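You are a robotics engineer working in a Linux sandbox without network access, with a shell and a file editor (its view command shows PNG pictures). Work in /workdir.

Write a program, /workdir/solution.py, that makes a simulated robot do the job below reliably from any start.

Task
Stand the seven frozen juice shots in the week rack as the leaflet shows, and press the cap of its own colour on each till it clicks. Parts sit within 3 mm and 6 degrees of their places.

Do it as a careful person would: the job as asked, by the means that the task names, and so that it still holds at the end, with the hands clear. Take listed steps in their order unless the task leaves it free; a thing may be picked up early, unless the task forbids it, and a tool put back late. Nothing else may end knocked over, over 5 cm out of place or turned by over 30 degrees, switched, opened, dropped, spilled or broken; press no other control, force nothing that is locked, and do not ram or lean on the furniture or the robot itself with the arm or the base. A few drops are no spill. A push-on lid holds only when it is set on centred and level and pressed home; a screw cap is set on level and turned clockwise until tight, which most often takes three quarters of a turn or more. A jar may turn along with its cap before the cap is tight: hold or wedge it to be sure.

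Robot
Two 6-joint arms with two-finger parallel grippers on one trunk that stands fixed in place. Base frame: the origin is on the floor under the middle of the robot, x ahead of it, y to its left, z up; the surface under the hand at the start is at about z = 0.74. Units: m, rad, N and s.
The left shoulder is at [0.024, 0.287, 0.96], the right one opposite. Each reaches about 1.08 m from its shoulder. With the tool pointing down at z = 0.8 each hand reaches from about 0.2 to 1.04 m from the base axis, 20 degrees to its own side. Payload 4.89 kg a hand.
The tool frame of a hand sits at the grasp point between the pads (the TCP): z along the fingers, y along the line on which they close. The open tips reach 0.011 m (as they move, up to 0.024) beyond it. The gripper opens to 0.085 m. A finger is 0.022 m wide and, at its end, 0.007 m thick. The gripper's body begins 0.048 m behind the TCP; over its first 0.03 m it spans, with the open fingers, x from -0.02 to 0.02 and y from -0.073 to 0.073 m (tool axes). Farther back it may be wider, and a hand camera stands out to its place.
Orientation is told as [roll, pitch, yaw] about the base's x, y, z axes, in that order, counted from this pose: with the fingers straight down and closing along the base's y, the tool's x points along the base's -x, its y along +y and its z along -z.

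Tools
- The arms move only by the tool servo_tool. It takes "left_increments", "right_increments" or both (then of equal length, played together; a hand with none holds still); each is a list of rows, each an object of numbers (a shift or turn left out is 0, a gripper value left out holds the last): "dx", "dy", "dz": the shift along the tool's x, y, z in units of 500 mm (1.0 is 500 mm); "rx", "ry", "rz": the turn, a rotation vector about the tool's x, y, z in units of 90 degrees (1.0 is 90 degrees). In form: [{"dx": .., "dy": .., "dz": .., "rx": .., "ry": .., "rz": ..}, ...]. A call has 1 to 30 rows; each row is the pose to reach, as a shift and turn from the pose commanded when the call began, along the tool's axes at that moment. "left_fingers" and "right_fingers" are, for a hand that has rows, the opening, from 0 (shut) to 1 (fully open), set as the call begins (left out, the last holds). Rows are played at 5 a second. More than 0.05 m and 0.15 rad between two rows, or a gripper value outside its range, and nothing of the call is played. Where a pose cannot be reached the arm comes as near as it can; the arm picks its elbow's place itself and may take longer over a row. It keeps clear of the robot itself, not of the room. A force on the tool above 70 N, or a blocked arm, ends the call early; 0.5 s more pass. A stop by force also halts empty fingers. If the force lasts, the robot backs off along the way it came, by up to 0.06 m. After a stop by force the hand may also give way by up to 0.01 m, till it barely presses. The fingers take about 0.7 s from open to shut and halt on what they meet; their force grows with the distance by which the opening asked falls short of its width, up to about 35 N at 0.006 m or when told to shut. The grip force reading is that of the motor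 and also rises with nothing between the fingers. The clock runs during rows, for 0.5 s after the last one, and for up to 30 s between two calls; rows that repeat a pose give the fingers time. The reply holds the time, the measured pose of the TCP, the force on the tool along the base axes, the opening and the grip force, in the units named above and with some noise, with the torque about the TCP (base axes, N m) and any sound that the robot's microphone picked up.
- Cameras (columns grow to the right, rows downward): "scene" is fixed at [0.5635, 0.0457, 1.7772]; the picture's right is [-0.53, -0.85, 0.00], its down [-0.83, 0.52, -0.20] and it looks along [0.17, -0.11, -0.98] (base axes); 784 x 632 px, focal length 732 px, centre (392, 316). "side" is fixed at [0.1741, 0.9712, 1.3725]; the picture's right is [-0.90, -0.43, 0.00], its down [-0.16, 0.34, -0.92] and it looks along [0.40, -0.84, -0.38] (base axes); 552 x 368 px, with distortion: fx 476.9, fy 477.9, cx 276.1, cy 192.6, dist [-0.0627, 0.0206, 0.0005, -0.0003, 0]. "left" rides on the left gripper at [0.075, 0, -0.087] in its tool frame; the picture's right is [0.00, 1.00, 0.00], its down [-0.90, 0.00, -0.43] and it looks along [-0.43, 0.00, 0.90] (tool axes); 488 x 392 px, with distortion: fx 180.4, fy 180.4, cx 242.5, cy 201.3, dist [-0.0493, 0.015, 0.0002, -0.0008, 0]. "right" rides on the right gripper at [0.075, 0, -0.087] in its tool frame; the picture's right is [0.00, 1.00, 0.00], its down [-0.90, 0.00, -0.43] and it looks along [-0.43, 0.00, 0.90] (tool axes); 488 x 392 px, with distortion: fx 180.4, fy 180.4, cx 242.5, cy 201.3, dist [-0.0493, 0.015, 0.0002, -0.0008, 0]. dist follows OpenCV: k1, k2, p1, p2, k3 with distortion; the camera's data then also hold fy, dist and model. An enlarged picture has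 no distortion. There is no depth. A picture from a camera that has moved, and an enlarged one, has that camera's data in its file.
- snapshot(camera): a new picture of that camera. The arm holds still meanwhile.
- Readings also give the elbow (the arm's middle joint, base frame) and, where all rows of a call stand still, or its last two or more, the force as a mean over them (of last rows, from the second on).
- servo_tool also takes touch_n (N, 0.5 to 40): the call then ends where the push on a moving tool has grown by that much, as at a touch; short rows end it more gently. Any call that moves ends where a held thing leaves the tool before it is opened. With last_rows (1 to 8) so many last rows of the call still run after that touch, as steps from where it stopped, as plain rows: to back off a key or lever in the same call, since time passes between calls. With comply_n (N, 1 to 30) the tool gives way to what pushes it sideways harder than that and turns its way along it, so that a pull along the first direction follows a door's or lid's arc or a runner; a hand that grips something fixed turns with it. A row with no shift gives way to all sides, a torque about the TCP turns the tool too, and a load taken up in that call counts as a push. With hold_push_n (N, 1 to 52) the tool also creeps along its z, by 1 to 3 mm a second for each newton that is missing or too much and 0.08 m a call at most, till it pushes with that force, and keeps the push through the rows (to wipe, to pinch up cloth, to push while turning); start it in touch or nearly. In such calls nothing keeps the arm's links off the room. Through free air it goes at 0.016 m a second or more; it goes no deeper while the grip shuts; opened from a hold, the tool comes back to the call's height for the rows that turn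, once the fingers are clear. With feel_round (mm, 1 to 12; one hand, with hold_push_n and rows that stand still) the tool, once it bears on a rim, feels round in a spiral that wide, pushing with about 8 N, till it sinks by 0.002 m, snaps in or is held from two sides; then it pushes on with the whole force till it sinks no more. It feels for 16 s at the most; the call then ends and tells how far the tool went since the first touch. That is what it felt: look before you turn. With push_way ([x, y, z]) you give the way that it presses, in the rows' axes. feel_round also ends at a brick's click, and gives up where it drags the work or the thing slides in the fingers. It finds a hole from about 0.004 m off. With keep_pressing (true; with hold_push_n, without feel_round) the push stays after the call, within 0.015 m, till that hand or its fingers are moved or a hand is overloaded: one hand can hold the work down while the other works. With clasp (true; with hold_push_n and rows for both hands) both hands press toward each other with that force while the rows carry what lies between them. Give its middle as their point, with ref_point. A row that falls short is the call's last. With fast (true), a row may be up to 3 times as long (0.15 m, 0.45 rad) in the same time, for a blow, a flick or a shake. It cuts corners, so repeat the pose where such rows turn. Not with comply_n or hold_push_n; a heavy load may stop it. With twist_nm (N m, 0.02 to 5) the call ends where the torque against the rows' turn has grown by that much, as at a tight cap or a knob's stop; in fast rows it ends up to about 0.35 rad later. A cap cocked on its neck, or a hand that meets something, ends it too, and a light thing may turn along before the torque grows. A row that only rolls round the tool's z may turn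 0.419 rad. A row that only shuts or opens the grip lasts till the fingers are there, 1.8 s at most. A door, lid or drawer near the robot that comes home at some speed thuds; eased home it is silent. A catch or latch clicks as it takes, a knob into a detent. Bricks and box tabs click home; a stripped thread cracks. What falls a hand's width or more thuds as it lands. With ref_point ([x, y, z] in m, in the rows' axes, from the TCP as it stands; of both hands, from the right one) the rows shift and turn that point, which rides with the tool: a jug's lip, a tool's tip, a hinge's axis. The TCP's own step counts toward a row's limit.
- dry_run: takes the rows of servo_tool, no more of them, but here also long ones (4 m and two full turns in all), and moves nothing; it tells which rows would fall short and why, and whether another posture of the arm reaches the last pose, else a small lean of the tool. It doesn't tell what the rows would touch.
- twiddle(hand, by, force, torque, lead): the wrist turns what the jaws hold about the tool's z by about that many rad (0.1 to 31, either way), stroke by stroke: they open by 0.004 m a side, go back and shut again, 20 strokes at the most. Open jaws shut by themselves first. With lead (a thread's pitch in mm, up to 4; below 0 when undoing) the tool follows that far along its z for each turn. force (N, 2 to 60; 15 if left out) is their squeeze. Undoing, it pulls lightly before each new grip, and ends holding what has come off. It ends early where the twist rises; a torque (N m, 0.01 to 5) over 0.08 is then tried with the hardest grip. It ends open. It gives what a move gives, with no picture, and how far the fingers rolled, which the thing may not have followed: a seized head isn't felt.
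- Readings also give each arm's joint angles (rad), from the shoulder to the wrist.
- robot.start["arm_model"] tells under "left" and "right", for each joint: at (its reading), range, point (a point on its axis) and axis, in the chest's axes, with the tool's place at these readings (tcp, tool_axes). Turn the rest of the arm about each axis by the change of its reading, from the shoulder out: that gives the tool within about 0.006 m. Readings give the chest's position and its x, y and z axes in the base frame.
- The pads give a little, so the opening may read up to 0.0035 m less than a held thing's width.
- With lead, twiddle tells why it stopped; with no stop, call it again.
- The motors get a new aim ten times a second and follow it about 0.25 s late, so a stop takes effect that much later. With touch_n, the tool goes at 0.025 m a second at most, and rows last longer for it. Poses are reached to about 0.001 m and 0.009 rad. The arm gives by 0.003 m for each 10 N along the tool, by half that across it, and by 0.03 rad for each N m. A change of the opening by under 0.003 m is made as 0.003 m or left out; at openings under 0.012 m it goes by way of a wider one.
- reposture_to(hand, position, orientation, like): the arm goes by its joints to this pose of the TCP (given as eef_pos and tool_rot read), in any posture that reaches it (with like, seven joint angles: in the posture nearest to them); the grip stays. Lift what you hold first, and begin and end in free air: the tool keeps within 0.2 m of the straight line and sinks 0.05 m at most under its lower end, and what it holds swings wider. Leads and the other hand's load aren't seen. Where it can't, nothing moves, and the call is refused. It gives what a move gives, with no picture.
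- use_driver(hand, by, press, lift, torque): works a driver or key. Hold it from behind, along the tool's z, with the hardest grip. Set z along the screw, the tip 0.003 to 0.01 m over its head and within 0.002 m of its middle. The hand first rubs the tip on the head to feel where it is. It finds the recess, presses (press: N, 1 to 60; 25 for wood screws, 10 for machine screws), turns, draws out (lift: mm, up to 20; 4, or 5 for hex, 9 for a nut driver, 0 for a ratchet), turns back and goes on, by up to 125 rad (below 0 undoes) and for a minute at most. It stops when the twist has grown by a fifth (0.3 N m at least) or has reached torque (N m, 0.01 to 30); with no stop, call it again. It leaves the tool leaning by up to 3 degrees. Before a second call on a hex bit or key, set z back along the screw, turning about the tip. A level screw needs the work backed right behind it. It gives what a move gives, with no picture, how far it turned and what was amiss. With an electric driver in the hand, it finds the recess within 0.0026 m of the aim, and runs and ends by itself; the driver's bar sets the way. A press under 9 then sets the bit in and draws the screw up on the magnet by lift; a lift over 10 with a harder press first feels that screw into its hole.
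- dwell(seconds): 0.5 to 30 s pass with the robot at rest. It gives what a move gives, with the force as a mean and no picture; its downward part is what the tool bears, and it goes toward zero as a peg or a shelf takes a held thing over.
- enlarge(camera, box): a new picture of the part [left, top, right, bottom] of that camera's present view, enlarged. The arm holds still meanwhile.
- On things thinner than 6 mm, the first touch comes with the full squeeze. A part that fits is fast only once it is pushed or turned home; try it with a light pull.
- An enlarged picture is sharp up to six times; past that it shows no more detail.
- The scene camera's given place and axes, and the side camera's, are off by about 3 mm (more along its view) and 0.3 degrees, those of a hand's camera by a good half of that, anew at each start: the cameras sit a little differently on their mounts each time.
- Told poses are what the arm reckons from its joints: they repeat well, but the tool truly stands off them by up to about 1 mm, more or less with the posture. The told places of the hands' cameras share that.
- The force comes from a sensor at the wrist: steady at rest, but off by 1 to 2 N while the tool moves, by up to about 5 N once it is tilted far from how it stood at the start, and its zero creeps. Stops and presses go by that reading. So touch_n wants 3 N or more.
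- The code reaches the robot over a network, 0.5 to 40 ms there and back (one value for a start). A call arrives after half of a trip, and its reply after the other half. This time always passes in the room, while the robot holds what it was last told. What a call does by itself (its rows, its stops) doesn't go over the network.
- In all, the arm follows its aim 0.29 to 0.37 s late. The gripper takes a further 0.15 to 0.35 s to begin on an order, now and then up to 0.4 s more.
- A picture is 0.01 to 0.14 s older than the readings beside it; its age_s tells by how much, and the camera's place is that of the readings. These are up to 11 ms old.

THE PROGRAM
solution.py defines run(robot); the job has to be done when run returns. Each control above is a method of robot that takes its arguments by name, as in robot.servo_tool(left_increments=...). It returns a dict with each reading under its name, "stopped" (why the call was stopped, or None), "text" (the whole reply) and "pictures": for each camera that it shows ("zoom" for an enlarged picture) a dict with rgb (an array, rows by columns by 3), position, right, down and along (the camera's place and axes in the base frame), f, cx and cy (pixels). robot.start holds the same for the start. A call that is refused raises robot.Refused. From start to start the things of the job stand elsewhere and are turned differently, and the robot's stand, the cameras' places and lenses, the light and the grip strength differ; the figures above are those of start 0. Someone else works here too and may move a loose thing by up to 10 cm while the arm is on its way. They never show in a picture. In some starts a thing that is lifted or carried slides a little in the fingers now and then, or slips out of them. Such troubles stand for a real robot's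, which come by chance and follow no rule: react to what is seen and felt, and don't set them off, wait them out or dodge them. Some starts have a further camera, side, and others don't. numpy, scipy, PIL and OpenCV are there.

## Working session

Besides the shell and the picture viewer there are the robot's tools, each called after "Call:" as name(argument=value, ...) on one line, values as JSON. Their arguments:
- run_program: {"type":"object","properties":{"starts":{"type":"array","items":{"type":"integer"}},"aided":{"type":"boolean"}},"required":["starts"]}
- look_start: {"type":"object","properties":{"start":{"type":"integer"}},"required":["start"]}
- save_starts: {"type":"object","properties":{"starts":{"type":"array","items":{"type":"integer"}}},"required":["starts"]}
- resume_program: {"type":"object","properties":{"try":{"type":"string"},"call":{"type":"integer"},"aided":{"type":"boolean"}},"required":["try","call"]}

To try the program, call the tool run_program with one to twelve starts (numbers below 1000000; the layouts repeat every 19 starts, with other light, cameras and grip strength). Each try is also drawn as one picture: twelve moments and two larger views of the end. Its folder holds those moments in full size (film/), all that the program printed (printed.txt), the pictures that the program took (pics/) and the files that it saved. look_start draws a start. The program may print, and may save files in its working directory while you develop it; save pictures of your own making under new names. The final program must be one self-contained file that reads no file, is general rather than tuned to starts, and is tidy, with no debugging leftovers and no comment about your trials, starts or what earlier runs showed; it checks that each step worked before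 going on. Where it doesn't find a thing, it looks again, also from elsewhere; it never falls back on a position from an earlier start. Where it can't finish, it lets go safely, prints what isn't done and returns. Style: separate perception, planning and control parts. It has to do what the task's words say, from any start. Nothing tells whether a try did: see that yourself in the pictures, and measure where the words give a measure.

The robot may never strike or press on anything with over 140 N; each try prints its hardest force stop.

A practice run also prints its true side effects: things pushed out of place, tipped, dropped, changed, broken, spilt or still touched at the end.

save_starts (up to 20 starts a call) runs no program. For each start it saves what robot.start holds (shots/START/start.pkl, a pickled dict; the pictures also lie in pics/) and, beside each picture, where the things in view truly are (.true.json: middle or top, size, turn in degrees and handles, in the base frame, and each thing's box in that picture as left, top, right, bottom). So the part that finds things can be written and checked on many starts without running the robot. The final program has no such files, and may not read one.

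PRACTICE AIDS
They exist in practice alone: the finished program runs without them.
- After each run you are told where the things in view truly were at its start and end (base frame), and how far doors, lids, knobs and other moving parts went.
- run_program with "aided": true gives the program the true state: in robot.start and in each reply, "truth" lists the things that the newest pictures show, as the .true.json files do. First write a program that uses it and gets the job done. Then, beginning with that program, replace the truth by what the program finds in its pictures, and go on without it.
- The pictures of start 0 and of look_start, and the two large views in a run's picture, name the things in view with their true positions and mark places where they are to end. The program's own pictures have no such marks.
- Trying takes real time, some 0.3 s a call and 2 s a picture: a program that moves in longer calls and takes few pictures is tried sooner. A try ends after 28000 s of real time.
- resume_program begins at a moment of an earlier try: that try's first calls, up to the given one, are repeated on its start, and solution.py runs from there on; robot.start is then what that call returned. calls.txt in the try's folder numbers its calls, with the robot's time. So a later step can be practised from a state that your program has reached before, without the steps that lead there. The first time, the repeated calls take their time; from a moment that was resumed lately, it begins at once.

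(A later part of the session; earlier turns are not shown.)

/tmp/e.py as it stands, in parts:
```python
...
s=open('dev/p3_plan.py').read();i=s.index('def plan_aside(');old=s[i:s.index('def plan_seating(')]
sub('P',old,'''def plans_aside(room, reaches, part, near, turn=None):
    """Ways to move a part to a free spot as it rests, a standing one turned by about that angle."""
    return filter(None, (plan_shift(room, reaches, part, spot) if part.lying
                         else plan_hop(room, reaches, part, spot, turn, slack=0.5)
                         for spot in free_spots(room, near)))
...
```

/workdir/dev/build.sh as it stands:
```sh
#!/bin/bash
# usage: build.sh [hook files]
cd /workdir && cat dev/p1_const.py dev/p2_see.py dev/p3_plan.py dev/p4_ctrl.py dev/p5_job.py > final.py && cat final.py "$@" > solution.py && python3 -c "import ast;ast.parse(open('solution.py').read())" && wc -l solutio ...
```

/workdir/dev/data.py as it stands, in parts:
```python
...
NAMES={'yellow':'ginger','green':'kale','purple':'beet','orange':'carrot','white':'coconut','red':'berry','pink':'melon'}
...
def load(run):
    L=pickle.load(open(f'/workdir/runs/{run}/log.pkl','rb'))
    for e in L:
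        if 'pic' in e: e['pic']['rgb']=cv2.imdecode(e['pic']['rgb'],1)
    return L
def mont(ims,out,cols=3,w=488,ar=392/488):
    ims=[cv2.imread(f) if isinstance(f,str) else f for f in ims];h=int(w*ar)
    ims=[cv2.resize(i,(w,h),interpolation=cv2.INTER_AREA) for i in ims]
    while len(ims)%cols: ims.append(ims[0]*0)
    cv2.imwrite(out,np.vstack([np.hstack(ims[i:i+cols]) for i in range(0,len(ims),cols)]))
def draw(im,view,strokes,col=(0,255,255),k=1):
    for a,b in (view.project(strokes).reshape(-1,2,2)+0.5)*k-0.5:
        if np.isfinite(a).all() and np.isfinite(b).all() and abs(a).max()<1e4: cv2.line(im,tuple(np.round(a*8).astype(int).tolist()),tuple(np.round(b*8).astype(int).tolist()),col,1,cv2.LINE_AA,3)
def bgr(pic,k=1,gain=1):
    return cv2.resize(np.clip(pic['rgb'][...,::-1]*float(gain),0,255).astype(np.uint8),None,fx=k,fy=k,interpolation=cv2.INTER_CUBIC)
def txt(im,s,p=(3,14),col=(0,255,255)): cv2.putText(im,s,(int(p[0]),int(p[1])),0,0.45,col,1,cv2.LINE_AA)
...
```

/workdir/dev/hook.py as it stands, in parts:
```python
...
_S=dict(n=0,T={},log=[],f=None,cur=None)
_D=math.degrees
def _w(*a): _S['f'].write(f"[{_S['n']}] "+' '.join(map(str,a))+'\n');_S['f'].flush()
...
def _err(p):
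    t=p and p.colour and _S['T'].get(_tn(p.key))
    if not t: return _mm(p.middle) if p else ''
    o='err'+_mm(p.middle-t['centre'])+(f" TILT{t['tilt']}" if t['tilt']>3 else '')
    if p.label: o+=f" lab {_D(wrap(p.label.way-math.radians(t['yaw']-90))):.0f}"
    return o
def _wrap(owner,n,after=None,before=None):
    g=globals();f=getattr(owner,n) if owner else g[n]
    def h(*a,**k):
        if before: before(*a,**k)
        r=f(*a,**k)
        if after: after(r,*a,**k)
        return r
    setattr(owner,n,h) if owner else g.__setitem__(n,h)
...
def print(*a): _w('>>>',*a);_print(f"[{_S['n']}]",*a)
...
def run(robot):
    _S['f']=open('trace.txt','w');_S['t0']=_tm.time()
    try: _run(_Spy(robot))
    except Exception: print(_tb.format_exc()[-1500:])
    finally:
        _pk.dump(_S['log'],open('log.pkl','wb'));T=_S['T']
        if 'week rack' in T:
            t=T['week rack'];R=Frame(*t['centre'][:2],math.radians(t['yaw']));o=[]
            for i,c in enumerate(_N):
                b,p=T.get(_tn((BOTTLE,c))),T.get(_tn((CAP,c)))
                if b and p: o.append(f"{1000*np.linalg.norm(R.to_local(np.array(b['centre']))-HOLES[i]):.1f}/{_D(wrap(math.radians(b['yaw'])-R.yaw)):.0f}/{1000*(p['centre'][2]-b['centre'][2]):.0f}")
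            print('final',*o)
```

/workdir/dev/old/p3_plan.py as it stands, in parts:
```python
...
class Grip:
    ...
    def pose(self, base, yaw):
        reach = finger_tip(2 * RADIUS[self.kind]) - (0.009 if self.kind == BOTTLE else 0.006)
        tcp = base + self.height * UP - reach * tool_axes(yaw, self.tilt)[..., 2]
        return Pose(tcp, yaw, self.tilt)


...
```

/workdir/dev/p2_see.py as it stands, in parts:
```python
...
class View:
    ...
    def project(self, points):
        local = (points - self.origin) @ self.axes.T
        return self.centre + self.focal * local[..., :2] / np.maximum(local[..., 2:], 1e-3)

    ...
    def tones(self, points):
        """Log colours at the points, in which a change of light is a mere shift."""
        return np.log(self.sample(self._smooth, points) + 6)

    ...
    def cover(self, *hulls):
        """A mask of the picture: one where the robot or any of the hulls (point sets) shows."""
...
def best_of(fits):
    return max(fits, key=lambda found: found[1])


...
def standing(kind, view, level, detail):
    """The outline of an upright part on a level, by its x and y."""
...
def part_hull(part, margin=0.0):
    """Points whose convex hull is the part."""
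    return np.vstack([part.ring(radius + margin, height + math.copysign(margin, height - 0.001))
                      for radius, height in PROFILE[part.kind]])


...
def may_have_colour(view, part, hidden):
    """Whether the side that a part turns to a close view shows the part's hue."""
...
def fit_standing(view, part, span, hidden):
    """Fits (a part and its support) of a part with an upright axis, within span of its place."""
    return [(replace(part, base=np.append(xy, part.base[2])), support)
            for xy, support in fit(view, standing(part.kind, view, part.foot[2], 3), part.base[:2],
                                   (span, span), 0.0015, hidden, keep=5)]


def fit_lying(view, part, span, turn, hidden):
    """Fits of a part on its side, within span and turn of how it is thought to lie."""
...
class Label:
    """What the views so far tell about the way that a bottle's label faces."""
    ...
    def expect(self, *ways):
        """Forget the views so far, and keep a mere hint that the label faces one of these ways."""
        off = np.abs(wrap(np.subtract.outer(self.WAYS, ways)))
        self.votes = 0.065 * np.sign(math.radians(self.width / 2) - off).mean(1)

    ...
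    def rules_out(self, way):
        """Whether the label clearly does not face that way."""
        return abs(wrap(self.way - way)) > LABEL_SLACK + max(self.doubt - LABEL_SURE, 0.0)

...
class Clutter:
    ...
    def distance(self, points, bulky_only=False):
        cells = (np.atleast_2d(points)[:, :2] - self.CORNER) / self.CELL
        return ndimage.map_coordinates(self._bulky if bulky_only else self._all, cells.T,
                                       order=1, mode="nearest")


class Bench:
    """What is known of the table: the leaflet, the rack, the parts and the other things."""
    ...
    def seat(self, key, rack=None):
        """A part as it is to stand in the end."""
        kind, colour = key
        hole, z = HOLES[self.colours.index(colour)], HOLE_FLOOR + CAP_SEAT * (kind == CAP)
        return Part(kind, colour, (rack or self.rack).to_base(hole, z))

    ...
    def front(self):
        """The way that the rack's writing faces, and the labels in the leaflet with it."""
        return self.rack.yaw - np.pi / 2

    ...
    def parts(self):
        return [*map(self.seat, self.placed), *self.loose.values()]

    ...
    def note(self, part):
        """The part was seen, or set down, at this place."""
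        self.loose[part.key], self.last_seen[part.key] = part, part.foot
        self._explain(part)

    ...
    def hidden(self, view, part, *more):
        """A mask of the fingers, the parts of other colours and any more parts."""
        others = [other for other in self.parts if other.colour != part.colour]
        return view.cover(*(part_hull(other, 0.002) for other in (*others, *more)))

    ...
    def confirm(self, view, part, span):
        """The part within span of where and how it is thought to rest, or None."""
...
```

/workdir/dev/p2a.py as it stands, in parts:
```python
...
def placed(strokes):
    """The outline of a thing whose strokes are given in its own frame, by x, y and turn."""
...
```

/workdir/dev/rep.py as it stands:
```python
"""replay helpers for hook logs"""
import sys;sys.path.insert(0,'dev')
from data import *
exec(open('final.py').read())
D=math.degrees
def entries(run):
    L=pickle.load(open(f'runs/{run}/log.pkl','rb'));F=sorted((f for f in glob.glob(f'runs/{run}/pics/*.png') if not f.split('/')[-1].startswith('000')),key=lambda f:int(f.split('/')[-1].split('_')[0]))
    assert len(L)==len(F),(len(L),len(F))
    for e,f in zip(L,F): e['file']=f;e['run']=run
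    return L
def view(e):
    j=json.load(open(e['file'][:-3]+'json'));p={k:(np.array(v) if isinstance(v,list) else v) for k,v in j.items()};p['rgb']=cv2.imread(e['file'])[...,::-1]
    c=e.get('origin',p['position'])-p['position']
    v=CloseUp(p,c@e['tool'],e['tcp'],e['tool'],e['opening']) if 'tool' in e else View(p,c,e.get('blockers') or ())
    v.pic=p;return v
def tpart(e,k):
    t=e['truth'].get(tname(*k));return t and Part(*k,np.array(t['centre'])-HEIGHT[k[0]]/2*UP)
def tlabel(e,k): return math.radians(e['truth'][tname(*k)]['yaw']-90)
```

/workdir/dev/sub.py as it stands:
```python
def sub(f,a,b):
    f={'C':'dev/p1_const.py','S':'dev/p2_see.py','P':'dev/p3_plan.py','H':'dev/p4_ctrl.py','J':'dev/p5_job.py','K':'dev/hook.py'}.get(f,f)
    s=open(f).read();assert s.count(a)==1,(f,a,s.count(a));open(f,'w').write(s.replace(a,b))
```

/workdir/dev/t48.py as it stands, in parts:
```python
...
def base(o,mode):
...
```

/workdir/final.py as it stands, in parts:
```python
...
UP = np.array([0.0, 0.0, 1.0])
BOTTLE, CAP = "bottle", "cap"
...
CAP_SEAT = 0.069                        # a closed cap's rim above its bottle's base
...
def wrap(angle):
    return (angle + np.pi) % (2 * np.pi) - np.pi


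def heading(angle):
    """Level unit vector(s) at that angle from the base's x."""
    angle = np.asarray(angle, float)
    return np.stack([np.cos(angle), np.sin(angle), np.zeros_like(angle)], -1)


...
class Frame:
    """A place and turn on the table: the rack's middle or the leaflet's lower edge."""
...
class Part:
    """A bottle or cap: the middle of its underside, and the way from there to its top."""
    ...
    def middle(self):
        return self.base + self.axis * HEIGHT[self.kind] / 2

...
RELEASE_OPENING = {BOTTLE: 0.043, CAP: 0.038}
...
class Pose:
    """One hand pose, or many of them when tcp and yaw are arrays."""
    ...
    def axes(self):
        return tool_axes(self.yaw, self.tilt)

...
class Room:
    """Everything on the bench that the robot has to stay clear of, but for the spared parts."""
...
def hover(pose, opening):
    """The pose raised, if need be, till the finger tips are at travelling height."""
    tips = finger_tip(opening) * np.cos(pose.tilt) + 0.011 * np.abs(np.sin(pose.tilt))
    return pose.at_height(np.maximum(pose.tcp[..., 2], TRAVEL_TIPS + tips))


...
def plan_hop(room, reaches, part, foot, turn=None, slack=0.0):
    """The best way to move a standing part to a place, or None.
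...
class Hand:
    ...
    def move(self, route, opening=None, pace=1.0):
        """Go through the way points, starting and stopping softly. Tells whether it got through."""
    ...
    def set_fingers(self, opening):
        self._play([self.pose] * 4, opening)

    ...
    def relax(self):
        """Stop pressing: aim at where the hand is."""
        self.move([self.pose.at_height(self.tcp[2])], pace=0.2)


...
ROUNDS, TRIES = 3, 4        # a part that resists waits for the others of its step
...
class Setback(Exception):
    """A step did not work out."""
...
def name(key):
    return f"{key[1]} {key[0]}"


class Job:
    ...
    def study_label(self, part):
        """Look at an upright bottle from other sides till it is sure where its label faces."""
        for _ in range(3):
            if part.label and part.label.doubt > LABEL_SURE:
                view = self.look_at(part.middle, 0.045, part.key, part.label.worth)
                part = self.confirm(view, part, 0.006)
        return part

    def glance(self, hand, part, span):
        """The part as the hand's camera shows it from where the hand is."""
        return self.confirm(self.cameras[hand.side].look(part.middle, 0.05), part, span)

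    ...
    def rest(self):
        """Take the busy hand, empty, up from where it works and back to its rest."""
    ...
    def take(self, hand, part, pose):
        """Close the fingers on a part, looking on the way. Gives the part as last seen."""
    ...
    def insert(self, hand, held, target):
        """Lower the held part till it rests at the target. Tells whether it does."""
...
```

View /tmp/a.png

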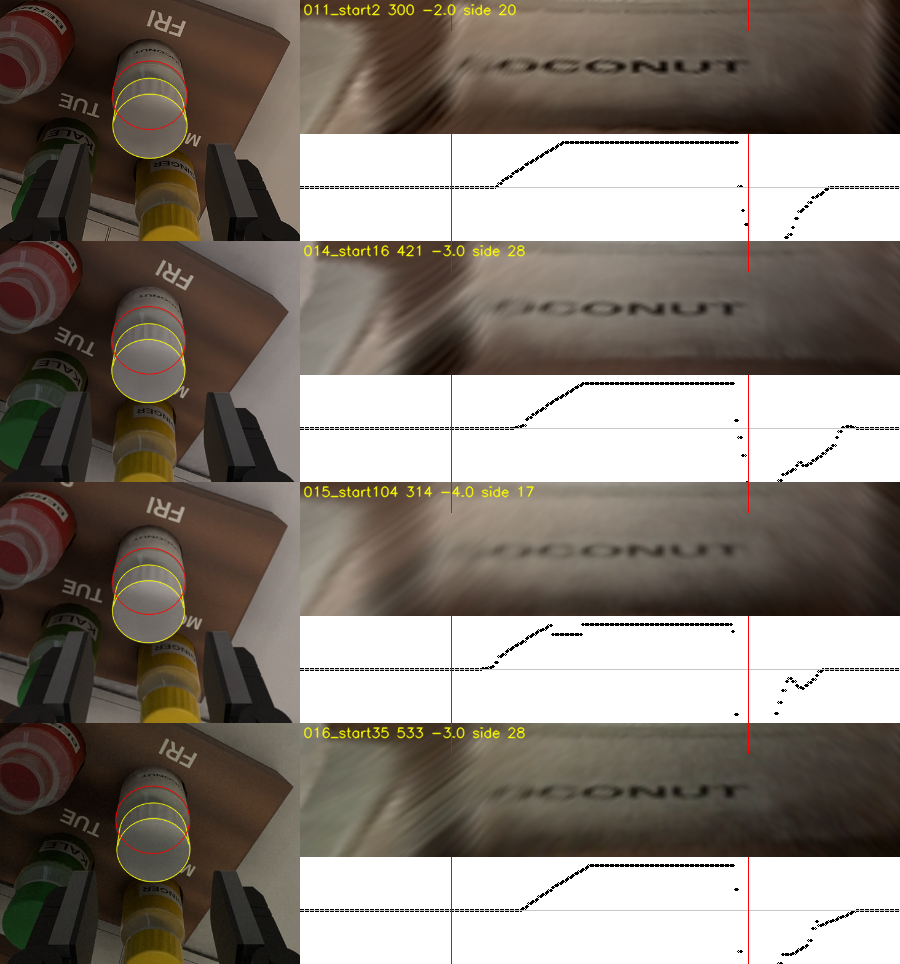

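```bash
cd /workdir && python3 - <<'E'
import sys;sys.path.insert(0,'dev')
from sub import sub
sub('S','''        self.width = 89 if self.only_print else 103     # in degrees
''','''        self.width = 89 if self.only_print else 103     # in degrees
        self.offset = -0.02 * self.only_print   # of what shows, from the label's middle
''')
sub('S','''        base, out = part.base - CAP_SEAT * (part.kind == CAP) * UP, heading(self.WAYS)
''','''        base = part.base - CAP_SEAT * (part.kind == CAP) * UP
        out = heading(self.WAYS + self.offset)
''')
sub('J','''        self.refits = Counter()     # how often each part was in its seat, but not quite right
        self.busy = None        # the hand that is away from its rest; only one is at a time
''','''        self.refits = Counter()     # how often each cap was found loose on its bottle
        self.askew = set()          # the colours whose labels could not be turned to the front
        self.busy = None            # the hand that is away from its rest; only one is at a time
''')
sub('J','''        undone = [name(key) for key in keys if not (self.bench and key in self.bench.placed)]
''','''        undone = [name(key) for key in keys if not (self.bench and key in self.bench.placed)]
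        undone += [f"{colour} bottle's label" for colour in sorted(self.askew)]
''')
sub('J','''        hand.relax()
        hand.set_fingers(RELEASE_OPENING[held.kind])
        hand.move([hover(hand.pose, hand.opening)], pace=0.6)
        self.bench.note(part := replace(held, base=target, axis=UP))
        if held.kind == CAP and hand.clicks == clicks:
            raise Setback("it did not click")
        self.accept(self.study_label(self.glance(hand, part, 0.005)))
''','''        self.let_go(hand, held)
        self.bench.note(part := replace(held, base=target, axis=UP))
        if held.kind == CAP and hand.clicks == clicks:
            raise Setback("it did not click")
        self.accept(hand, part)

    def let_go(self, hand, part):
        """Open the fingers round a part in its seat, and rise above it."""
        hand.relax()
        hand.set_fingers(RELEASE_OPENING[part.kind])
        hand.move([hover(hand.pose, hand.opening)], pace=0.6)
''')
sub('J','''        self.accept(self.glance(hand, cap, 0.005))

    def accept(self, part):
        """Count a part that was seen in its seat as placed, unless its label is askew."""
        if part.label and part.label.rules_out(self.bench.front):
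            self.refits[part.key] += 1
            if self.refits[part.key] < TRIES:
                raise Setback("its label does not face the front")
        del self.bench.loose[part.key]
        self.bench.placed.add(part.key)
''','''        self.accept(hand, cap)

    def accept(self, hand, part):
        """Count a part as placed if it shows in its seat, and have the label face the front."""
        bench, label = self.bench, Label(part.colour)
        label.expect(bench.front)
        part = self.glance(hand, replace(part, label=label), 0.005)
        del bench.loose[part.key]
        bench.placed.add(part.key)
        self.askew.add(part.colour)
        for turns_left in reversed(range(TRIES + 1)):
            try:
                part = self.study_label(part)
                if not label.rules_out(bench.front):
                    return self.askew.remove(part.colour)
                if turns_left:
                    part = self.turn_in_seat(part)
            except Setback as setback:
                self.learn_from(setback, part.key)
                self.rest()
                label.turn(0.0)

    def turn_in_seat(self, part):
        """Turn a bottle in its hole toward the front, by its cap if it has one, and look again."""
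        def turn():
            return np.clip(wrap(self.bench.front - part.label.way), -0.5, 0.5)

        hop = plan_hop(Room(self.bench, part.key), self.reaches, part, part.base, turn())
        if hop is None:
            raise Setback("there is no room to turn it")
        hand = self.hands[hop.side]
        part = self.take(hand, part, hop.pick)
        hand.move([hand.pose.turned(turn(), about=part.base)], pace=0.5)
        part.label.turn(turn())
        self.let_go(hand, part)
        return self.glance(hand, part, 0.005)
''')
sub('J','''                    print(f"{name(key)}: {setback}")
                    if self.busy:
                        self.busy.reach.mishaps.append(self.busy.pose)
                    if isinstance(setback, NotFound):
                        break
                finally:
                    self.rest()
''','''                    self.learn_from(setback, key)
                    if isinstance(setback, NotFound):
                        break
                finally:
                    self.rest()

    def learn_from(self, setback, key):
        """Tell of a setback, and have later plans avoid the pose at which it came."""
        print(f"{name(key)}: {setback}")
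        if self.busy:
            self.busy.reach.mishaps.append(self.busy.pose)
''')
sub('P','''    def to_base(self, points):
        return self.tcp[..., None, :]''','''    def turned(self, angle, about):
        """The pose turned round an upright axis through a point."""
        swing = Rotation.from_rotvec(angle * UP)
        return Pose(about + swing.apply(self.tcp - about), self.yaw + angle, self.tilt)

    def to_base(self, points):
        return self.tcp[..., None, :]''')
sub('K','''_wrap(Job,'take',''','''_wrap(Job,'turn_in_seat',lambda *a:_S.update(cur=None),lambda s,p:print('TURN',name(p.key),f'{_D(wrap(p.label.way-s.bench.front)):.0f}',_err(p)))
_wrap(Job,'take',''')
E
cat > dev/h_chaos4.py <<'E'
_lg=Job.let_go;_done=set()
def _let(s,hand,part):
    if part.key not in _done:
        _done.add(part.key);a=[0.21,-0.21,0.12,-0.7,0.0][len(_done)%5]
        if part.kind==BOTTLE and abs(a)>0.5: a=0
        if a: hand.relax();hand.move([hand.pose.turned(a*(0.5 if abs(a)>0.5 else 1),hand.tcp+hand.axes@part.base)],pace=0.5);_w('CHAOS turn',a)
    return _lg(s,hand,part)
Job.let_go=_let
E
dev/build.sh dev/hook.py dev/h_chaos4.py; python3 dev/t62.py
```

```text
2185 solution.py
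358
yellow 53 sure 37 err sure [1.5 2.5 3.5] doubt [ 2. 11. 11.] false alarm 0 0 missed 0 of 2
green 51 sure 41 err sure [1.  1.5 2.5] doubt [ 1.5 11.  11. ] false alarm 0 0 missed 0 of 4
purple 51 sure 40 err sure [0.5 1.5 2. ] doubt [ 2. 11. 11.] false alarm 0 0 missed 0 of 5
orange 52 sure 36 err sure [0.5 1.7 2. ] doubt [ 2.5 10.6 11. ] false alarm 0 0 missed 0 of 4
white 52 sure 45 err sure [1.5 2.3 3. ] doubt [ 1.5 10.6 11. ] false alarm 0 0 missed 0 of 5
red 49 sure 34 err sure [1.  1.8 2.5] doubt [ 2. 11. 11.] false alarm 0 0 missed 0 of 2
pink 50 sure 41 err sure [1.  2.  2.5] doubt [ 2. 11. 11.] false alarm 0 0 missed 0 of 4
side [-174. -158.   18.   42.  134.]
```

Call:
run_program(starts=[213,201,205], aided=true)

```text
start 213: the program ran to its end; ended at 1102 s after 568 calls; force stops 0; side effects: none; picture: runs/023_start213/film.png
truly, at the start (base frame, m): week rack middle [0.843, 0.012, 0.755], turned -91.0 degrees; ginger shot bottle middle [0.645, 0.122, 0.781], turned 122.0 degrees; kale shot bottle middle [0.7, -0.074, 0.781], turned 110.0 degrees; beet shot bottle middle [0.729, 0.001, 0.781], turned 12.0 degrees; carrot shot bottle middle [0.886, 0.26, 0.781], turned 118.0 degrees; coconut shot bottle middle [0.729, 0.069, 0.781], turned -179.0 degrees; berry shot bottle middle [0.586, 0.252, 0.781], turned 56.0 degrees; melon shot bottle middle [0.98, 0.158, 0.781], turned -18.0 degrees; yellow bottle cap middle [0.84, -0.199, 0.748], turned 107.0 degrees; green bottle cap middle [0.609, -0.119, 0.748], turned 116.0 degrees; purple bottle cap middle [0.81, 0.226, 0.748], turned -78.0 degrees; orange bottle cap middle [0.887, -0.394, 0.748], turned 55.0 degrees; white bottle cap middle [0.698, -0.167, 0.748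], turned -51.0 degrees; red bottle cap middle [0.734, -0.236, 0.748], turned 135.0 degrees; pink bottle cap middle [0.73, -0.382, 0.748], turned -46.0 degrees; hopper middle [0.715, 0.44, 0.766], turned -90.0 degrees
truly, at the end (base frame, m): week rack middle [0.844, 0.012, 0.755], turned -91.0 degrees; ginger shot bottle middle [0.88, 0.102, 0.789], turned -90.0 degrees; kale shot bottle middle [0.879, 0.043, 0.789], turned -90.0 degrees; beet shot bottle middle [0.878, -0.017, 0.789], turned -90.0 degrees; carrot shot bottle middle [0.879, -0.078, 0.789], turned -91.0 degrees; coconut shot bottle middle [0.82, 0.073, 0.789], turned -91.0 degrees; berry shot bottle middle [0.82, 0.014, 0.789], turned -91.0 degrees; melon shot bottle middle [0.818, -0.048, 0.789], turned -90.0 degrees; yellow bottle cap middle [0.88, 0.102, 0.825], turned 109.0 degrees; green bottle cap middle [0.879, 0.043, 0.825], turned 115.0 degrees; purple bottle cap middle [0.878, -0.017, 0.825], turned -73.0 degrees; orange bottle cap middle [0.879, -0.078, 0.825], turned 120.0 degrees; white bottle cap middle [0.82, 0.073, 0.825], turned -49.0 degrees; red bottle cap middle [0.82, 0.014, 0.825], turned 135.0 degrees; pink bottle cap middle [0.818, -0.048, 0.825], turned -13.0 degrees; hopper middle [0.715, 0.44, 0.766], turned -90.0 degrees
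[32] TURN yellow bottle -9 err(0.6 -0.7 0.0) lab 3
[70] TURN green bottle 6 err(0.3 -0.0 0.0) lab -1
[175] TURN yellow cap 13 err(0.2 1.2 0.0) lab 163
[218] TURN green cap -10 err(0.0 0.4 0.0) lab 155
[254] TURN purple cap 5 err(-1.1 0.6 0.0) lab -19
[293] TURN orange cap -19 err(0.3 1.0 0.0) lab 150
[353] TURN red bottle 12 err(-0.4 0.2 0.0) lab -1
[358] red bottle: it is not where it should be
[362] TURN red bottle 14 err(-0.4 1.0 0.0) lab 2
[370] red bottle: it is not where it should be
[375] TURN red bottle 13 err(1.3 1.2 0.0) lab 0
[430] TURN pink bottle -9 err(1.3 1.2 0.0) lab -2
[468] TURN white cap 5 err(-0.3 0.3 0.0) lab -42
[504] TURN red cap -18 err(-0.4 0.9 0.0) lab 136
[542] TURN pink cap 7 err(0.0 0.4 0.0) lab -78
[547] pink cap: it is not where it should be
[553] TURN pink cap 9 err(-0.7 0.4 0.0) lab -76
[568] All seven shots stand in the rack with their caps on.
[568] final 0.8/1/36 1.7/1/36 1.7/1/36 1.7/0/36 1.2/0/36 1.6/0/36 1.0/1/36

start 201: the program ran to its end; ended at 1033 s after 545 calls; force stops 0; side effects: none; picture: runs/023_start201/film.png
truly, at the start (base frame, m): week rack middle [0.853, -0.021, 0.755], turned -96.0 degrees; ginger shot bottle middle [0.619, -0.047, 0.781], turned 57.0 degrees; kale shot bottle middle [0.974, 0.342, 0.781], turned 18.0 degrees; beet shot bottle middle [1.03, 0.24, 0.781], turned -20.0 degrees; carrot shot bottle middle [0.717, 0.039, 0.781], turned 124.0 degrees; coconut shot bottle middle [0.928, 0.249, 0.781], turned -152.0 degrees; berry shot bottle middle [0.653, 0.192, 0.781], turned 20.0 degrees; melon shot bottle middle [0.71, 0.18, 0.781], turned -91.0 degrees; yellow bottle cap middle [0.722, -0.223, 0.748], turned -159.0 degrees; green bottle cap middle [0.722,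 -0.096, 0.748], turned -79.0 degrees; purple bottle cap middle [0.697, -0.158, 0.748], turned -10.0 degrees; orange bottle cap middle [0.873, -0.206, 0.748], turned -80.0 degrees; white bottle cap middle [0.667, -0.233, 0.748], turned -50.0 degrees; red bottle cap middle [0.746, -0.282, 0.748], turned 157.0 degrees; pink bottle cap middle [0.955, -0.31, 0.748], turned -103.0 degrees; hopper middle [0.715, 0.44, 0.766], turned -90.0 degrees
truly, at the end (base frame, m): week rack middle [0.854, -0.021, 0.755], turned -97.0 degrees; ginger shot bottle middle [0.899, 0.063, 0.789], turned -96.0 degrees; kale shot bottle middle [0.892, 0.005, 0.789], turned -97.0 degrees; beet shot bottle middle [0.886, -0.056, 0.789], turned -96.0 degrees; carrot shot bottle middle [0.878, -0.116, 0.789], turned -98.0 degrees; coconut shot bottle middle [0.836, 0.04, 0.789], turned -97.0 degrees; berry shot bottle middle [0.831, -0.019, 0.789], turned -97.0 degrees; melon shot bottle middle [0.823, -0.077, 0.789], turned -96.0 degrees; yellow bottle cap middle [0.899, 0.063, 0.825], turned -161.0 degrees; green bottle cap middle [0.892, 0.005, 0.825], turned -80.0 degrees; purple bottle cap middle [0.886, -0.056, 0.825], turned -9.0 degrees; orange bottle cap middle [0.878, -0.116, 0.825], turned -81.0 degrees; white bottle cap middle [0.836, 0.04, 0.825], turned -57.0 degrees; red bottle cap middle [0.831, -0.019, 0.825], turned 156.0 degrees; pink bottle cap middle [0.823, -0.077, 0.825], turned -102.0 degrees; hopper middle [0.715, 0.44, 0.766], turned -90.0 degrees
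[33] TURN yellow bottle -13 err(1.5 -0.3 0.0) lab -2
[73] TURN green bottle 6 err(0.2 -0.3 0.0) lab -1
[180] TURN yellow cap 12 err(0.1 0.1 0.0) lab 62
[216] TURN green cap -10 err(0.3 -0.2 0.0) lab -16
[251] TURN purple cap 7 err(0.1 -0.9 0.0) lab -86
[290] TURN orange cap -18 err(-0.4 -0.2 0.0) lab -15
[358] TURN red bottle 12 err(0.7 -1.2 0.0) lab -0
[362] red bottle: it is not where it should be
[368] TURN red bottle 11 err(0.3 0.5 0.0) lab -2
[375] red bottle: it is not where it should be
[379] TURN red bottle 11 err(0.5 0.5 0.0) lab -2
[416] TURN pink bottle -12 err(1.1 -0.3 0.0) lab -2
[421] pink bottle: it is not where it should be
[427] TURN pink bottle -11 err(0.0 0.6 0.0) lab 0
[465] TURN white cap 14 err(-0.3 0.5 0.0) lab -40
[499] TURN red cap -18 err(0.2 -0.8 0.0) lab 109
[545] All seven shots stand in the rack with their caps on.
[545] final 1.3/1/36 0.6/0/36 1.3/1/36 1.4/-1/36 2.1/0/36 1.2/0/36 0.6/1/36

start 205: the program ran to its end; ended at 1098 s after 563 calls; force stops 0; side effects: none; picture: runs/023_start205/film.png
truly, at the start (base frame, m): week rack middle [0.716, -0.106, 0.755], turned 92.0 degrees; ginger shot bottle middle [0.688, 0.128, 0.781], turned 86.0 degrees; kale shot bottle middle [0.575, 0.012, 0.781], turned -124.0 degrees; beet shot bottle middle [0.704, 0.215, 0.781], turned -133.0 degrees; carrot shot bottle middle [0.58, -0.076, 0.781], turned 130.0 degrees; coconut shot bottle middle [0.515, 0.141, 0.781], turned -2.0 degrees; berry shot bottle middle [0.884, 0.226, 0.781], turned -135.0 degrees; melon shot bottle middle [0.635, 0.213, 0.781], turned -55.0 degrees; yellow bottle cap middle [0.692, -0.296, 0.748], turned -139.0 degrees; green bottle cap middle [0.445, -0.272, 0.748], turned 146.0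 degrees; purple bottle cap middle [0.516, -0.222, 0.748], turned 113.0 degrees; orange bottle cap middle [0.636, -0.436, 0.748], turned -4.0 degrees; white bottle cap middle [0.548, -0.152, 0.748], turned 63.0 degrees; red bottle cap middle [0.504, -0.082, 0.748], turned -171.0 degrees; pink bottle cap middle [0.603, -0.313, 0.748], turned 25.0 degrees; pulp cup middle [0.69, 0.318, 0.793], turned -90.0 degrees
truly, at the end (base frame, m): week rack middle [0.717, -0.106, 0.755], turned 92.0 degrees; ginger shot bottle middle [0.685, -0.198, 0.789], turned 94.0 degrees; kale shot bottle middle [0.682, -0.137, 0.789], turned 91.0 degrees; beet shot bottle middle [0.68, -0.077, 0.789], turned 92.0 degrees; carrot shot bottle middle [0.678, -0.017, 0.789], turned 92.0 degrees; coconut shot bottle middle [0.743, -0.166, 0.789], turned 92.0 degrees; berry shot bottle middle [0.74, -0.105, 0.789], turned 91.0 degrees; melon shot bottle middle [0.74, -0.045, 0.789], turned 92.0 degrees; yellow bottle cap middle [0.685, -0.198, 0.825], turned -135.0 degrees; green bottle cap middle [0.682, -0.137, 0.825], turned 146.0 degrees; purple bottle cap middle [0.68, -0.077, 0.825], turned 112.0 degrees; orange bottle cap middle [0.678, -0.017, 0.825], turned 80.0 degrees; white bottle cap middle [0.743, -0.166, 0.825], turned 64.0 degrees; red bottle cap middle [0.74, -0.105, 0.825], turned -172.0 degrees; pink bottle cap middle [0.74, -0.045, 0.825], turned 25.0 degrees; hopper middle [0.565, 0.39, 0.766], turned -90.0 degrees
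[35] TURN yellow bottle -9 err(-1.2 0.9 0.0) lab 1
[76] TURN green bottle 8 err(-1.4 0.8 0.0) lab -0
[169] TURN yellow cap 9 err(-0.3 0.8 0.0) lab -132
[211] TURN green cap -13 err(-0.9 1.0 0.0) lab -55
[254] TURN purple cap 8 err(-0.7 1.0 0.0) lab -20
[293] TURN orange cap -20 err(-1.5 0.5 0.0) lab 11
[337] TURN white bottle 5 err(-1.2 0.4 0.0) lab 8
[354] TURN white bottle -7 err(-1.5 0.9 -0.0) lab 1
[395] TURN red bottle 13 err(-0.6 1.1 0.0) lab 0
[440] TURN pink bottle -12 err(-0.8 1.6 0.0) lab -1
[484] TURN white cap 5 err(-1.1 0.6 0.0) lab 28
[525] TURN red cap -19 err(-1.4 0.9 0.0) lab -96
[563] All seven shots stand in the rack with their caps on.
[563] final 0.8/2/36 1.1/-1/36 1.0/0/36 0.9/0/36 0.9/0/36 1.0/-1/36 1.1/0/36
```

```bash
cd /workdir && grep -B3 "not where it should" runs/023_start213/trace.txt runs/023_start201/trace.txt | cut -c1-150 | sed 's/runs.023_//;s/trace.txt//'; cat > dev/t65.py <<'E'
import sys;sys.path.insert(0,'dev')
from rep import *
ims=[]
for run in('023_start213','023_start201'):
    sv=None
    for e in entries(run):
        if e.get('tag')=='survey': sv=e
        if e.get('tag')=='confirm' and e['res'] is None:
            p=Part(*e['part']);v=view(e);B=Bench(None,Frame(*sv['rack']),list(NAMES));B.placed=sv['placed'];B.loose={k:Part(*q) for k,q in sv['loose'].items() if k!=p.key}
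            h=B.hidden(v,p);im=bgr(v.pic);im[h>0]=im[h>0]*0.6+np.array([90,0,0])
            draw(im,v,standing(p.kind,v,p.base[2],3)(p.base[:2]));txt(im,f"{run} {e['n']} {best_of(fit_standing(v,p,0.005,h))[1]:.2f} {best_of(fit_standing(v,p,0.005,v.cover()))[1]:.2f}");ims.append(im)
mont(ims,'/tmp/a.png',3,500)
E
python3 dev/t65.py
```

```text
start213/-[353] >>> TURN red bottle 12 err(-0.4 0.2 0.0) lab -1
start213/-[355]   confirm 0.012 standing 0.66 d(0.0 0.6 0.0) err(-0.4 0.8 0.0) lab 0 doubt 1
start213/-[358]   confirm 0.005 standing 0.32 NONE
start213/:[358] >>> red bottle: it is not where it should be
--
start213/-[362] >>> TURN red bottle 14 err(-0.4 1.0 0.0) lab 2
start213/-[366]   confirm 0.012 standing 0.72 d(0.2 -1.1 0.0) err(-0.2 -0.2 0.0) lab 1 doubt 1
start213/-[370]   confirm 0.005 standing 0.20 NONE
start213/:[370] >>> red bottle: it is not where it should be
--
start213/-[542] >>> TURN pink cap 7 err(0.0 0.4 0.0) lab -78
start213/-[544]   confirm 0.012 standing 0.59 d(-0.4 0.4 0.0) err(-0.3 0.8 0.0) lab -78 doubt 1
start213/-[547]   confirm 0.005 standing 0.49 NONE
start213/:[547] >>> pink cap: it is not where it should be
--
start201/-[358] >>> TURN red bottle 12 err(0.7 -1.2 0.0) lab -0
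start201/-[360]   confirm 0.012 standing 0.70 d(-0.4 0.2 0.0) err(0.3 -1.0 0.0) lab -0 doubt 1
start201/-[362]   confirm 0.005 standing 0.19 NONE
start201/:[362] >>> red bottle: it is not where it should be
--
start201/-[368] >>> TURN red bottle 11 err(0.3 0.5 0.0) lab -2
start201/-[370]   confirm 0.012 standing 0.69 d(-1.3 -0.6 0.0) err(-1.0 -0.0 0.0) lab -1 doubt 1
start201/-[375]   confirm 0.005 standing 0.21 NONE
start201/:[375] >>> red bottle: it is not where it should be
--
start201/-[416] >>> TURN pink bottle -12 err(1.1 -0.3 0.0) lab -2
start201/-[418]   confirm 0.012 standing 0.66 d(-1.5 -0.2 0.0) err(-0.4 -0.5 0.0) lab -2 doubt 1
start201/-[421]   confirm 0.005 standing 0.24 NONE
start201/:[421] >>> pink bottle: it is not where it should be
```

View /tmp/a.png

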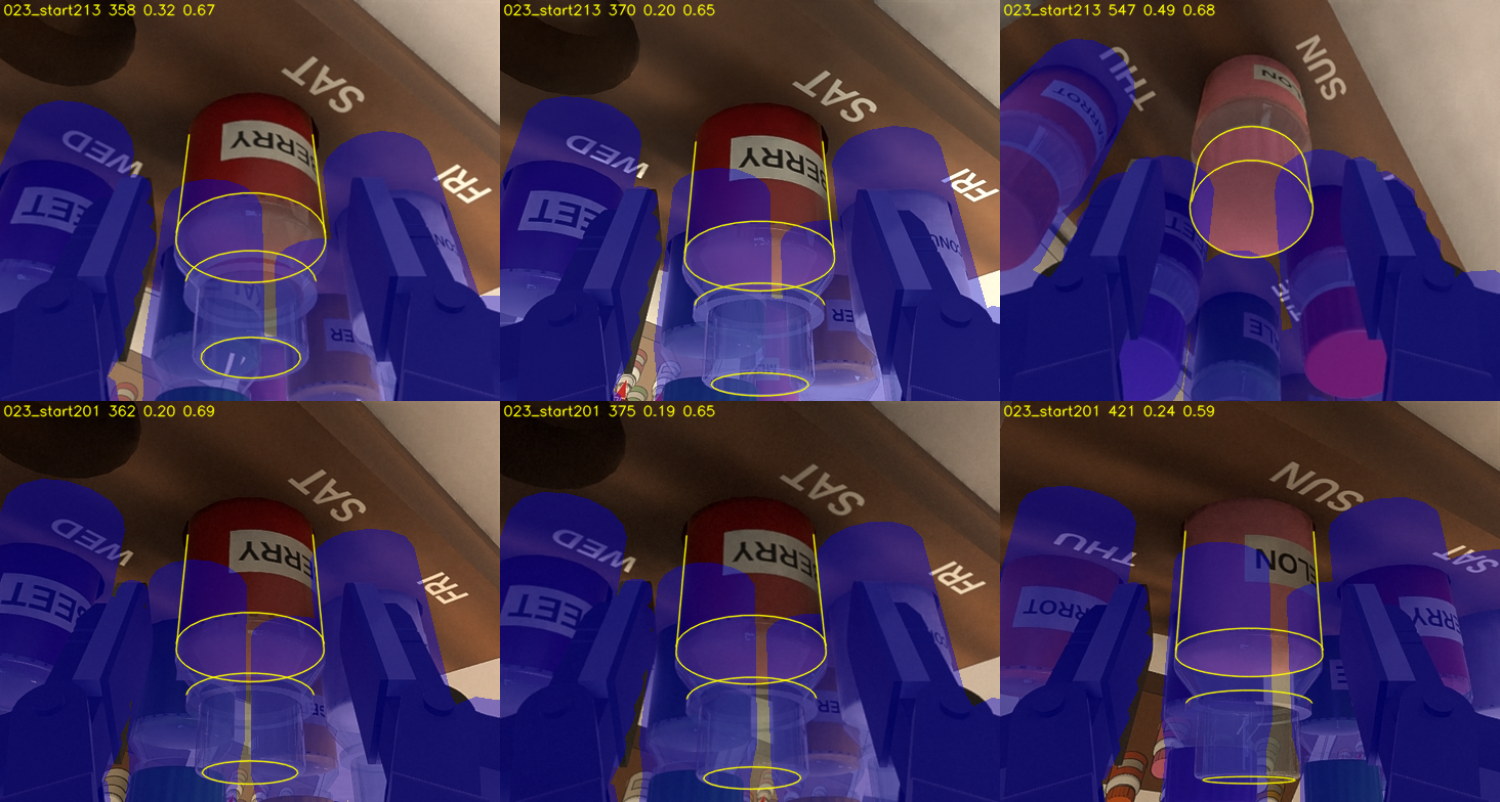

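```bash
cd /workdir && cat > dev/t66.py <<'E'
import sys;sys.path.insert(0,'dev')
from rep import *
out=[];neg=[];rng=np.random.default_rng(0)
def near(B,v,p):
    lv=lambda q:distance(q.middle[:2],v.origin[:2])
    return v.cover(*(part_hull(o,0.002) for o in B.parts if o.colour!=p.colour and lv(o)<lv(p)))
runs=sorted(glob.glob('runs/01[5-9]*/log.pkl')+glob.glob('runs/02*/log.pkl'))[int(sys.argv[1])::2]
for d in runs:
    run=d.split('/')[1]
    try: L=entries(run)
    except Exception as x: continue
    sv=None
    for e in L:
        if e.get('tag')=='survey': sv=e
        if not(sv and 'rack' in sv and 'tool' in e) or e.get('tag') not in('confirm','held'): continue
        p=Part(*e['part']);B=Bench(None,Frame(*sv['rack']),list(NAMES));B.placed=sv['placed'];B.loose={k:Part(*q) for k,q in sv['loose'].items() if k!=p.key}
        if p.lying: continue
        v=view(e)
        if e['tag']=='confirm':
            h0,h1=B.hidden(v,p),near(B,v,p);own=v.cover(part_hull(p,0.003))-v.cover()
            if ((h0-h1)*own).sum()>0.03*own.sum():
                a,b=(best_of(fit_standing(v,p,e['span'],h)) for h in(h0,h1));t=tpart(e,p.key)
                if t: out.append(dict(run=run,n=e['n'],key=p.key,span=e['span'],s0=a[1],s1=b[1],e0=distance(a[0].base[:2],t.base[:2]),e1=distance(b[0].base[:2],t.base[:2])))
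        # an absent part at an empty seat that is in the picture
        for k in B.keys:
            s=B.seat(k)
            if k in B.placed or k[1]==p.colour or (k[0]==CAP and (BOTTLE,k[1]) not in B.placed): continue
            px=v.project(part_hull(s));H,W=v.rgb.shape[:2]
            if px.min()<0 or px[:,0].max()>W or px[:,1].max()>H or rng.random()<0.5: continue
            extra=v.cover(part_hull(p,0.002))
            h0,h1=np.maximum(B.hidden(v,s),extra),np.maximum(near(B,v,s),extra)
            if (h0-h1).sum()>0: neg.append((k[0],*(best_of(fit_standing(v,s,0.005,h))[1] for h in(h0,h1))))
pickle.dump((out,neg),open(f'dev/near{sys.argv[1]}.pkl','wb'))
E
(python3 dev/t66.py 0 & python3 dev/t66.py 1; wait); python3 - <<'E'
import pickle,numpy as np
A=[pickle.load(open(f'/workdir/dev/near{i}.pkl','rb')) for i in(0,1)];out=A[0][0]+A[1][0];neg=A[0][1]+A[1][1]
for kind,th in(('bottle',0.36),('cap',0.5)):
    R=[r for r in out if r['key'][0]==kind];g=lambda k:np.array([r[k] for r in R])
    print(kind,len(R),'support',np.percentile(g('s0'),(0,2,10,50)).round(2),np.percentile(g('s1'),(0,2,10,50)).round(2),'err',(1000*np.percentile(g('e0'),(50,90,98,100))).round(1),(1000*np.percentile(g('e1'),(50,90,98,100))).round(1),'lost',(g('s0')<th).sum(),(g('s1')<th).sum())
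    N=np.array([n[1:] for n in neg if n[0]==kind]);print('  absent',len(N),np.percentile(N,(50,90,100),axis=0).T.round(2).tolist(),(N>th).mean(0).round(2))
E
```

```text
bottle 439 support [0.18 0.24 0.55 0.66] [0.35 0.53 0.57 0.67] err [  1.    1.7   2.8 216.8] [  1.    1.7   2.5 214.3] lost 16 1
  absent 416 [[0.36, 0.47, 0.78], [0.36, 0.47, 0.78]] [0.47 0.49]
cap 157 support [0.41 0.5  0.6  0.68] [0.61 0.64 0.66 0.72] err [0.8 1.3 1.9 8.3] [0.8 1.3 1.8 6.7] lost 4 0
  absent 295 [[0.48, 0.63, 0.79], [0.53, 0.65, 0.79]] [0.47 0.59]
```

```bash
cd /workdir && python3 - <<'E'
import sys;sys.path.insert(0,'dev')
from sub import sub
sub('S','''    def hidden(self, view, part, *more):
        """A mask of the fingers, the parts of other colours and any more parts."""
        others = [other for other in self.parts if other.colour != part.colour]
''','''    def hidden(self, view, part, *more, within=np.inf):
        """A mask of the fingers, the parts of other colours that near, and any more parts."""
        others = [other for other in self.parts if other.colour != part.colour
                  and distance(other.middle[:2], view.origin[:2]) < within]
''')
sub('S','''        hidden = self.hidden(view, part)
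        fits = (fit_lying(view, part, span, 0.2, hidden) if part.lying''','''        hidden = self.hidden(view, part, within=distance(part.middle[:2], view.origin[:2]))
        fits = (fit_lying(view, part, span, 0.2, hidden) if part.lying''')
E
dev/build.sh; cat > dev/t67.py <<'E'
import sys;sys.path.insert(0,'dev')
from rep import *
pos=Counter();neg=Counter();rng=np.random.default_rng(0)
runs=sorted(glob.glob('runs/01[5-9]*/log.pkl')+glob.glob('runs/02*/log.pkl'))[int(sys.argv[1])::2]
for d in runs:
    run=d.split('/')[1]
    try: L=entries(run)
    except Exception as x: continue
    sv=None;tones=[]
    for e in L:
        if e.get('tag')=='survey': sv=e
        if not(sv and 'rack' in sv and 'tool' in e) or e.get('tag') not in('confirm','held','recognise'): continue
        v=view(e);tones.append(v.table);v.table=np.median(tones,0)
        if e['tag']!='confirm': continue
        p=Part(*e['part']);B=Bench(None,Frame(*sv['rack']),list(NAMES));B.placed=sv['placed'];B.loose={k:Part(*q) for k,q in sv['loose'].items() if k!=p.key}
        if distance(p.base,B.seat(p.key).base)>0.008 or v.origin[2]<0.94: continue
        def ok(s):
            q=B.confirm(v,s,0.006);return bool(q),bool(q and may_have_colour(v,q,B.hidden(v,q,within=distance(q.middle[:2],v.origin[:2]))))
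        r=ok(p);pos[p.kind,r]+=1
        if not r[1]: print(run,e['n'],p.key,r)
        for k in B.keys:
            s=B.seat(k)
            if k in B.placed or k[1]==p.colour or (k[0]==CAP and (BOTTLE,k[1]) not in B.placed): continue
            px=v.project(part_hull(s));H,W=v.rgb.shape[:2]
            if px.min()<-20 or px[:,0].max()>W+20 or px[:,1].max()>H+20: continue
            neg[k[0],ok(s)]+=1
print(pos,neg)
E
(python3 dev/t67.py 0 & python3 dev/t67.py 1; wait) | tail -30
```

```text
2087 solution.py
019_start209 274 ('bottle', 'white') (True, False)
021_start209 333 ('bottle', 'white') (True, False)
023_start205 408 ('bottle', 'red') (True, False)
Counter({('bottle', (True, True)): 251, ('cap', (True, True)): 158, ('bottle', (True, False)): 3}) Counter({('cap', (False, False)): 14, ('cap', (True, False)): 6, ('cap', (True, True)): 5, ('bottle', (True, False)): 5, ('bottle', (False, False)): 5})
021_start205 382 ('bottle', 'red') (True, False)
021_start205 395 ('bottle', 'red') (True, False)
Counter({('bottle', (True, True)): 282, ('cap', (True, True)): 165, ('bottle', (True, False)): 2}) Counter({('cap', (False, False)): 12, ('bottle', (True, False)): 7, ('cap', (True, True)): 6, ('bottle', (False, False)): 5, ('cap', (True, False)): 4, ('bottle', (True, True)): 1})
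```

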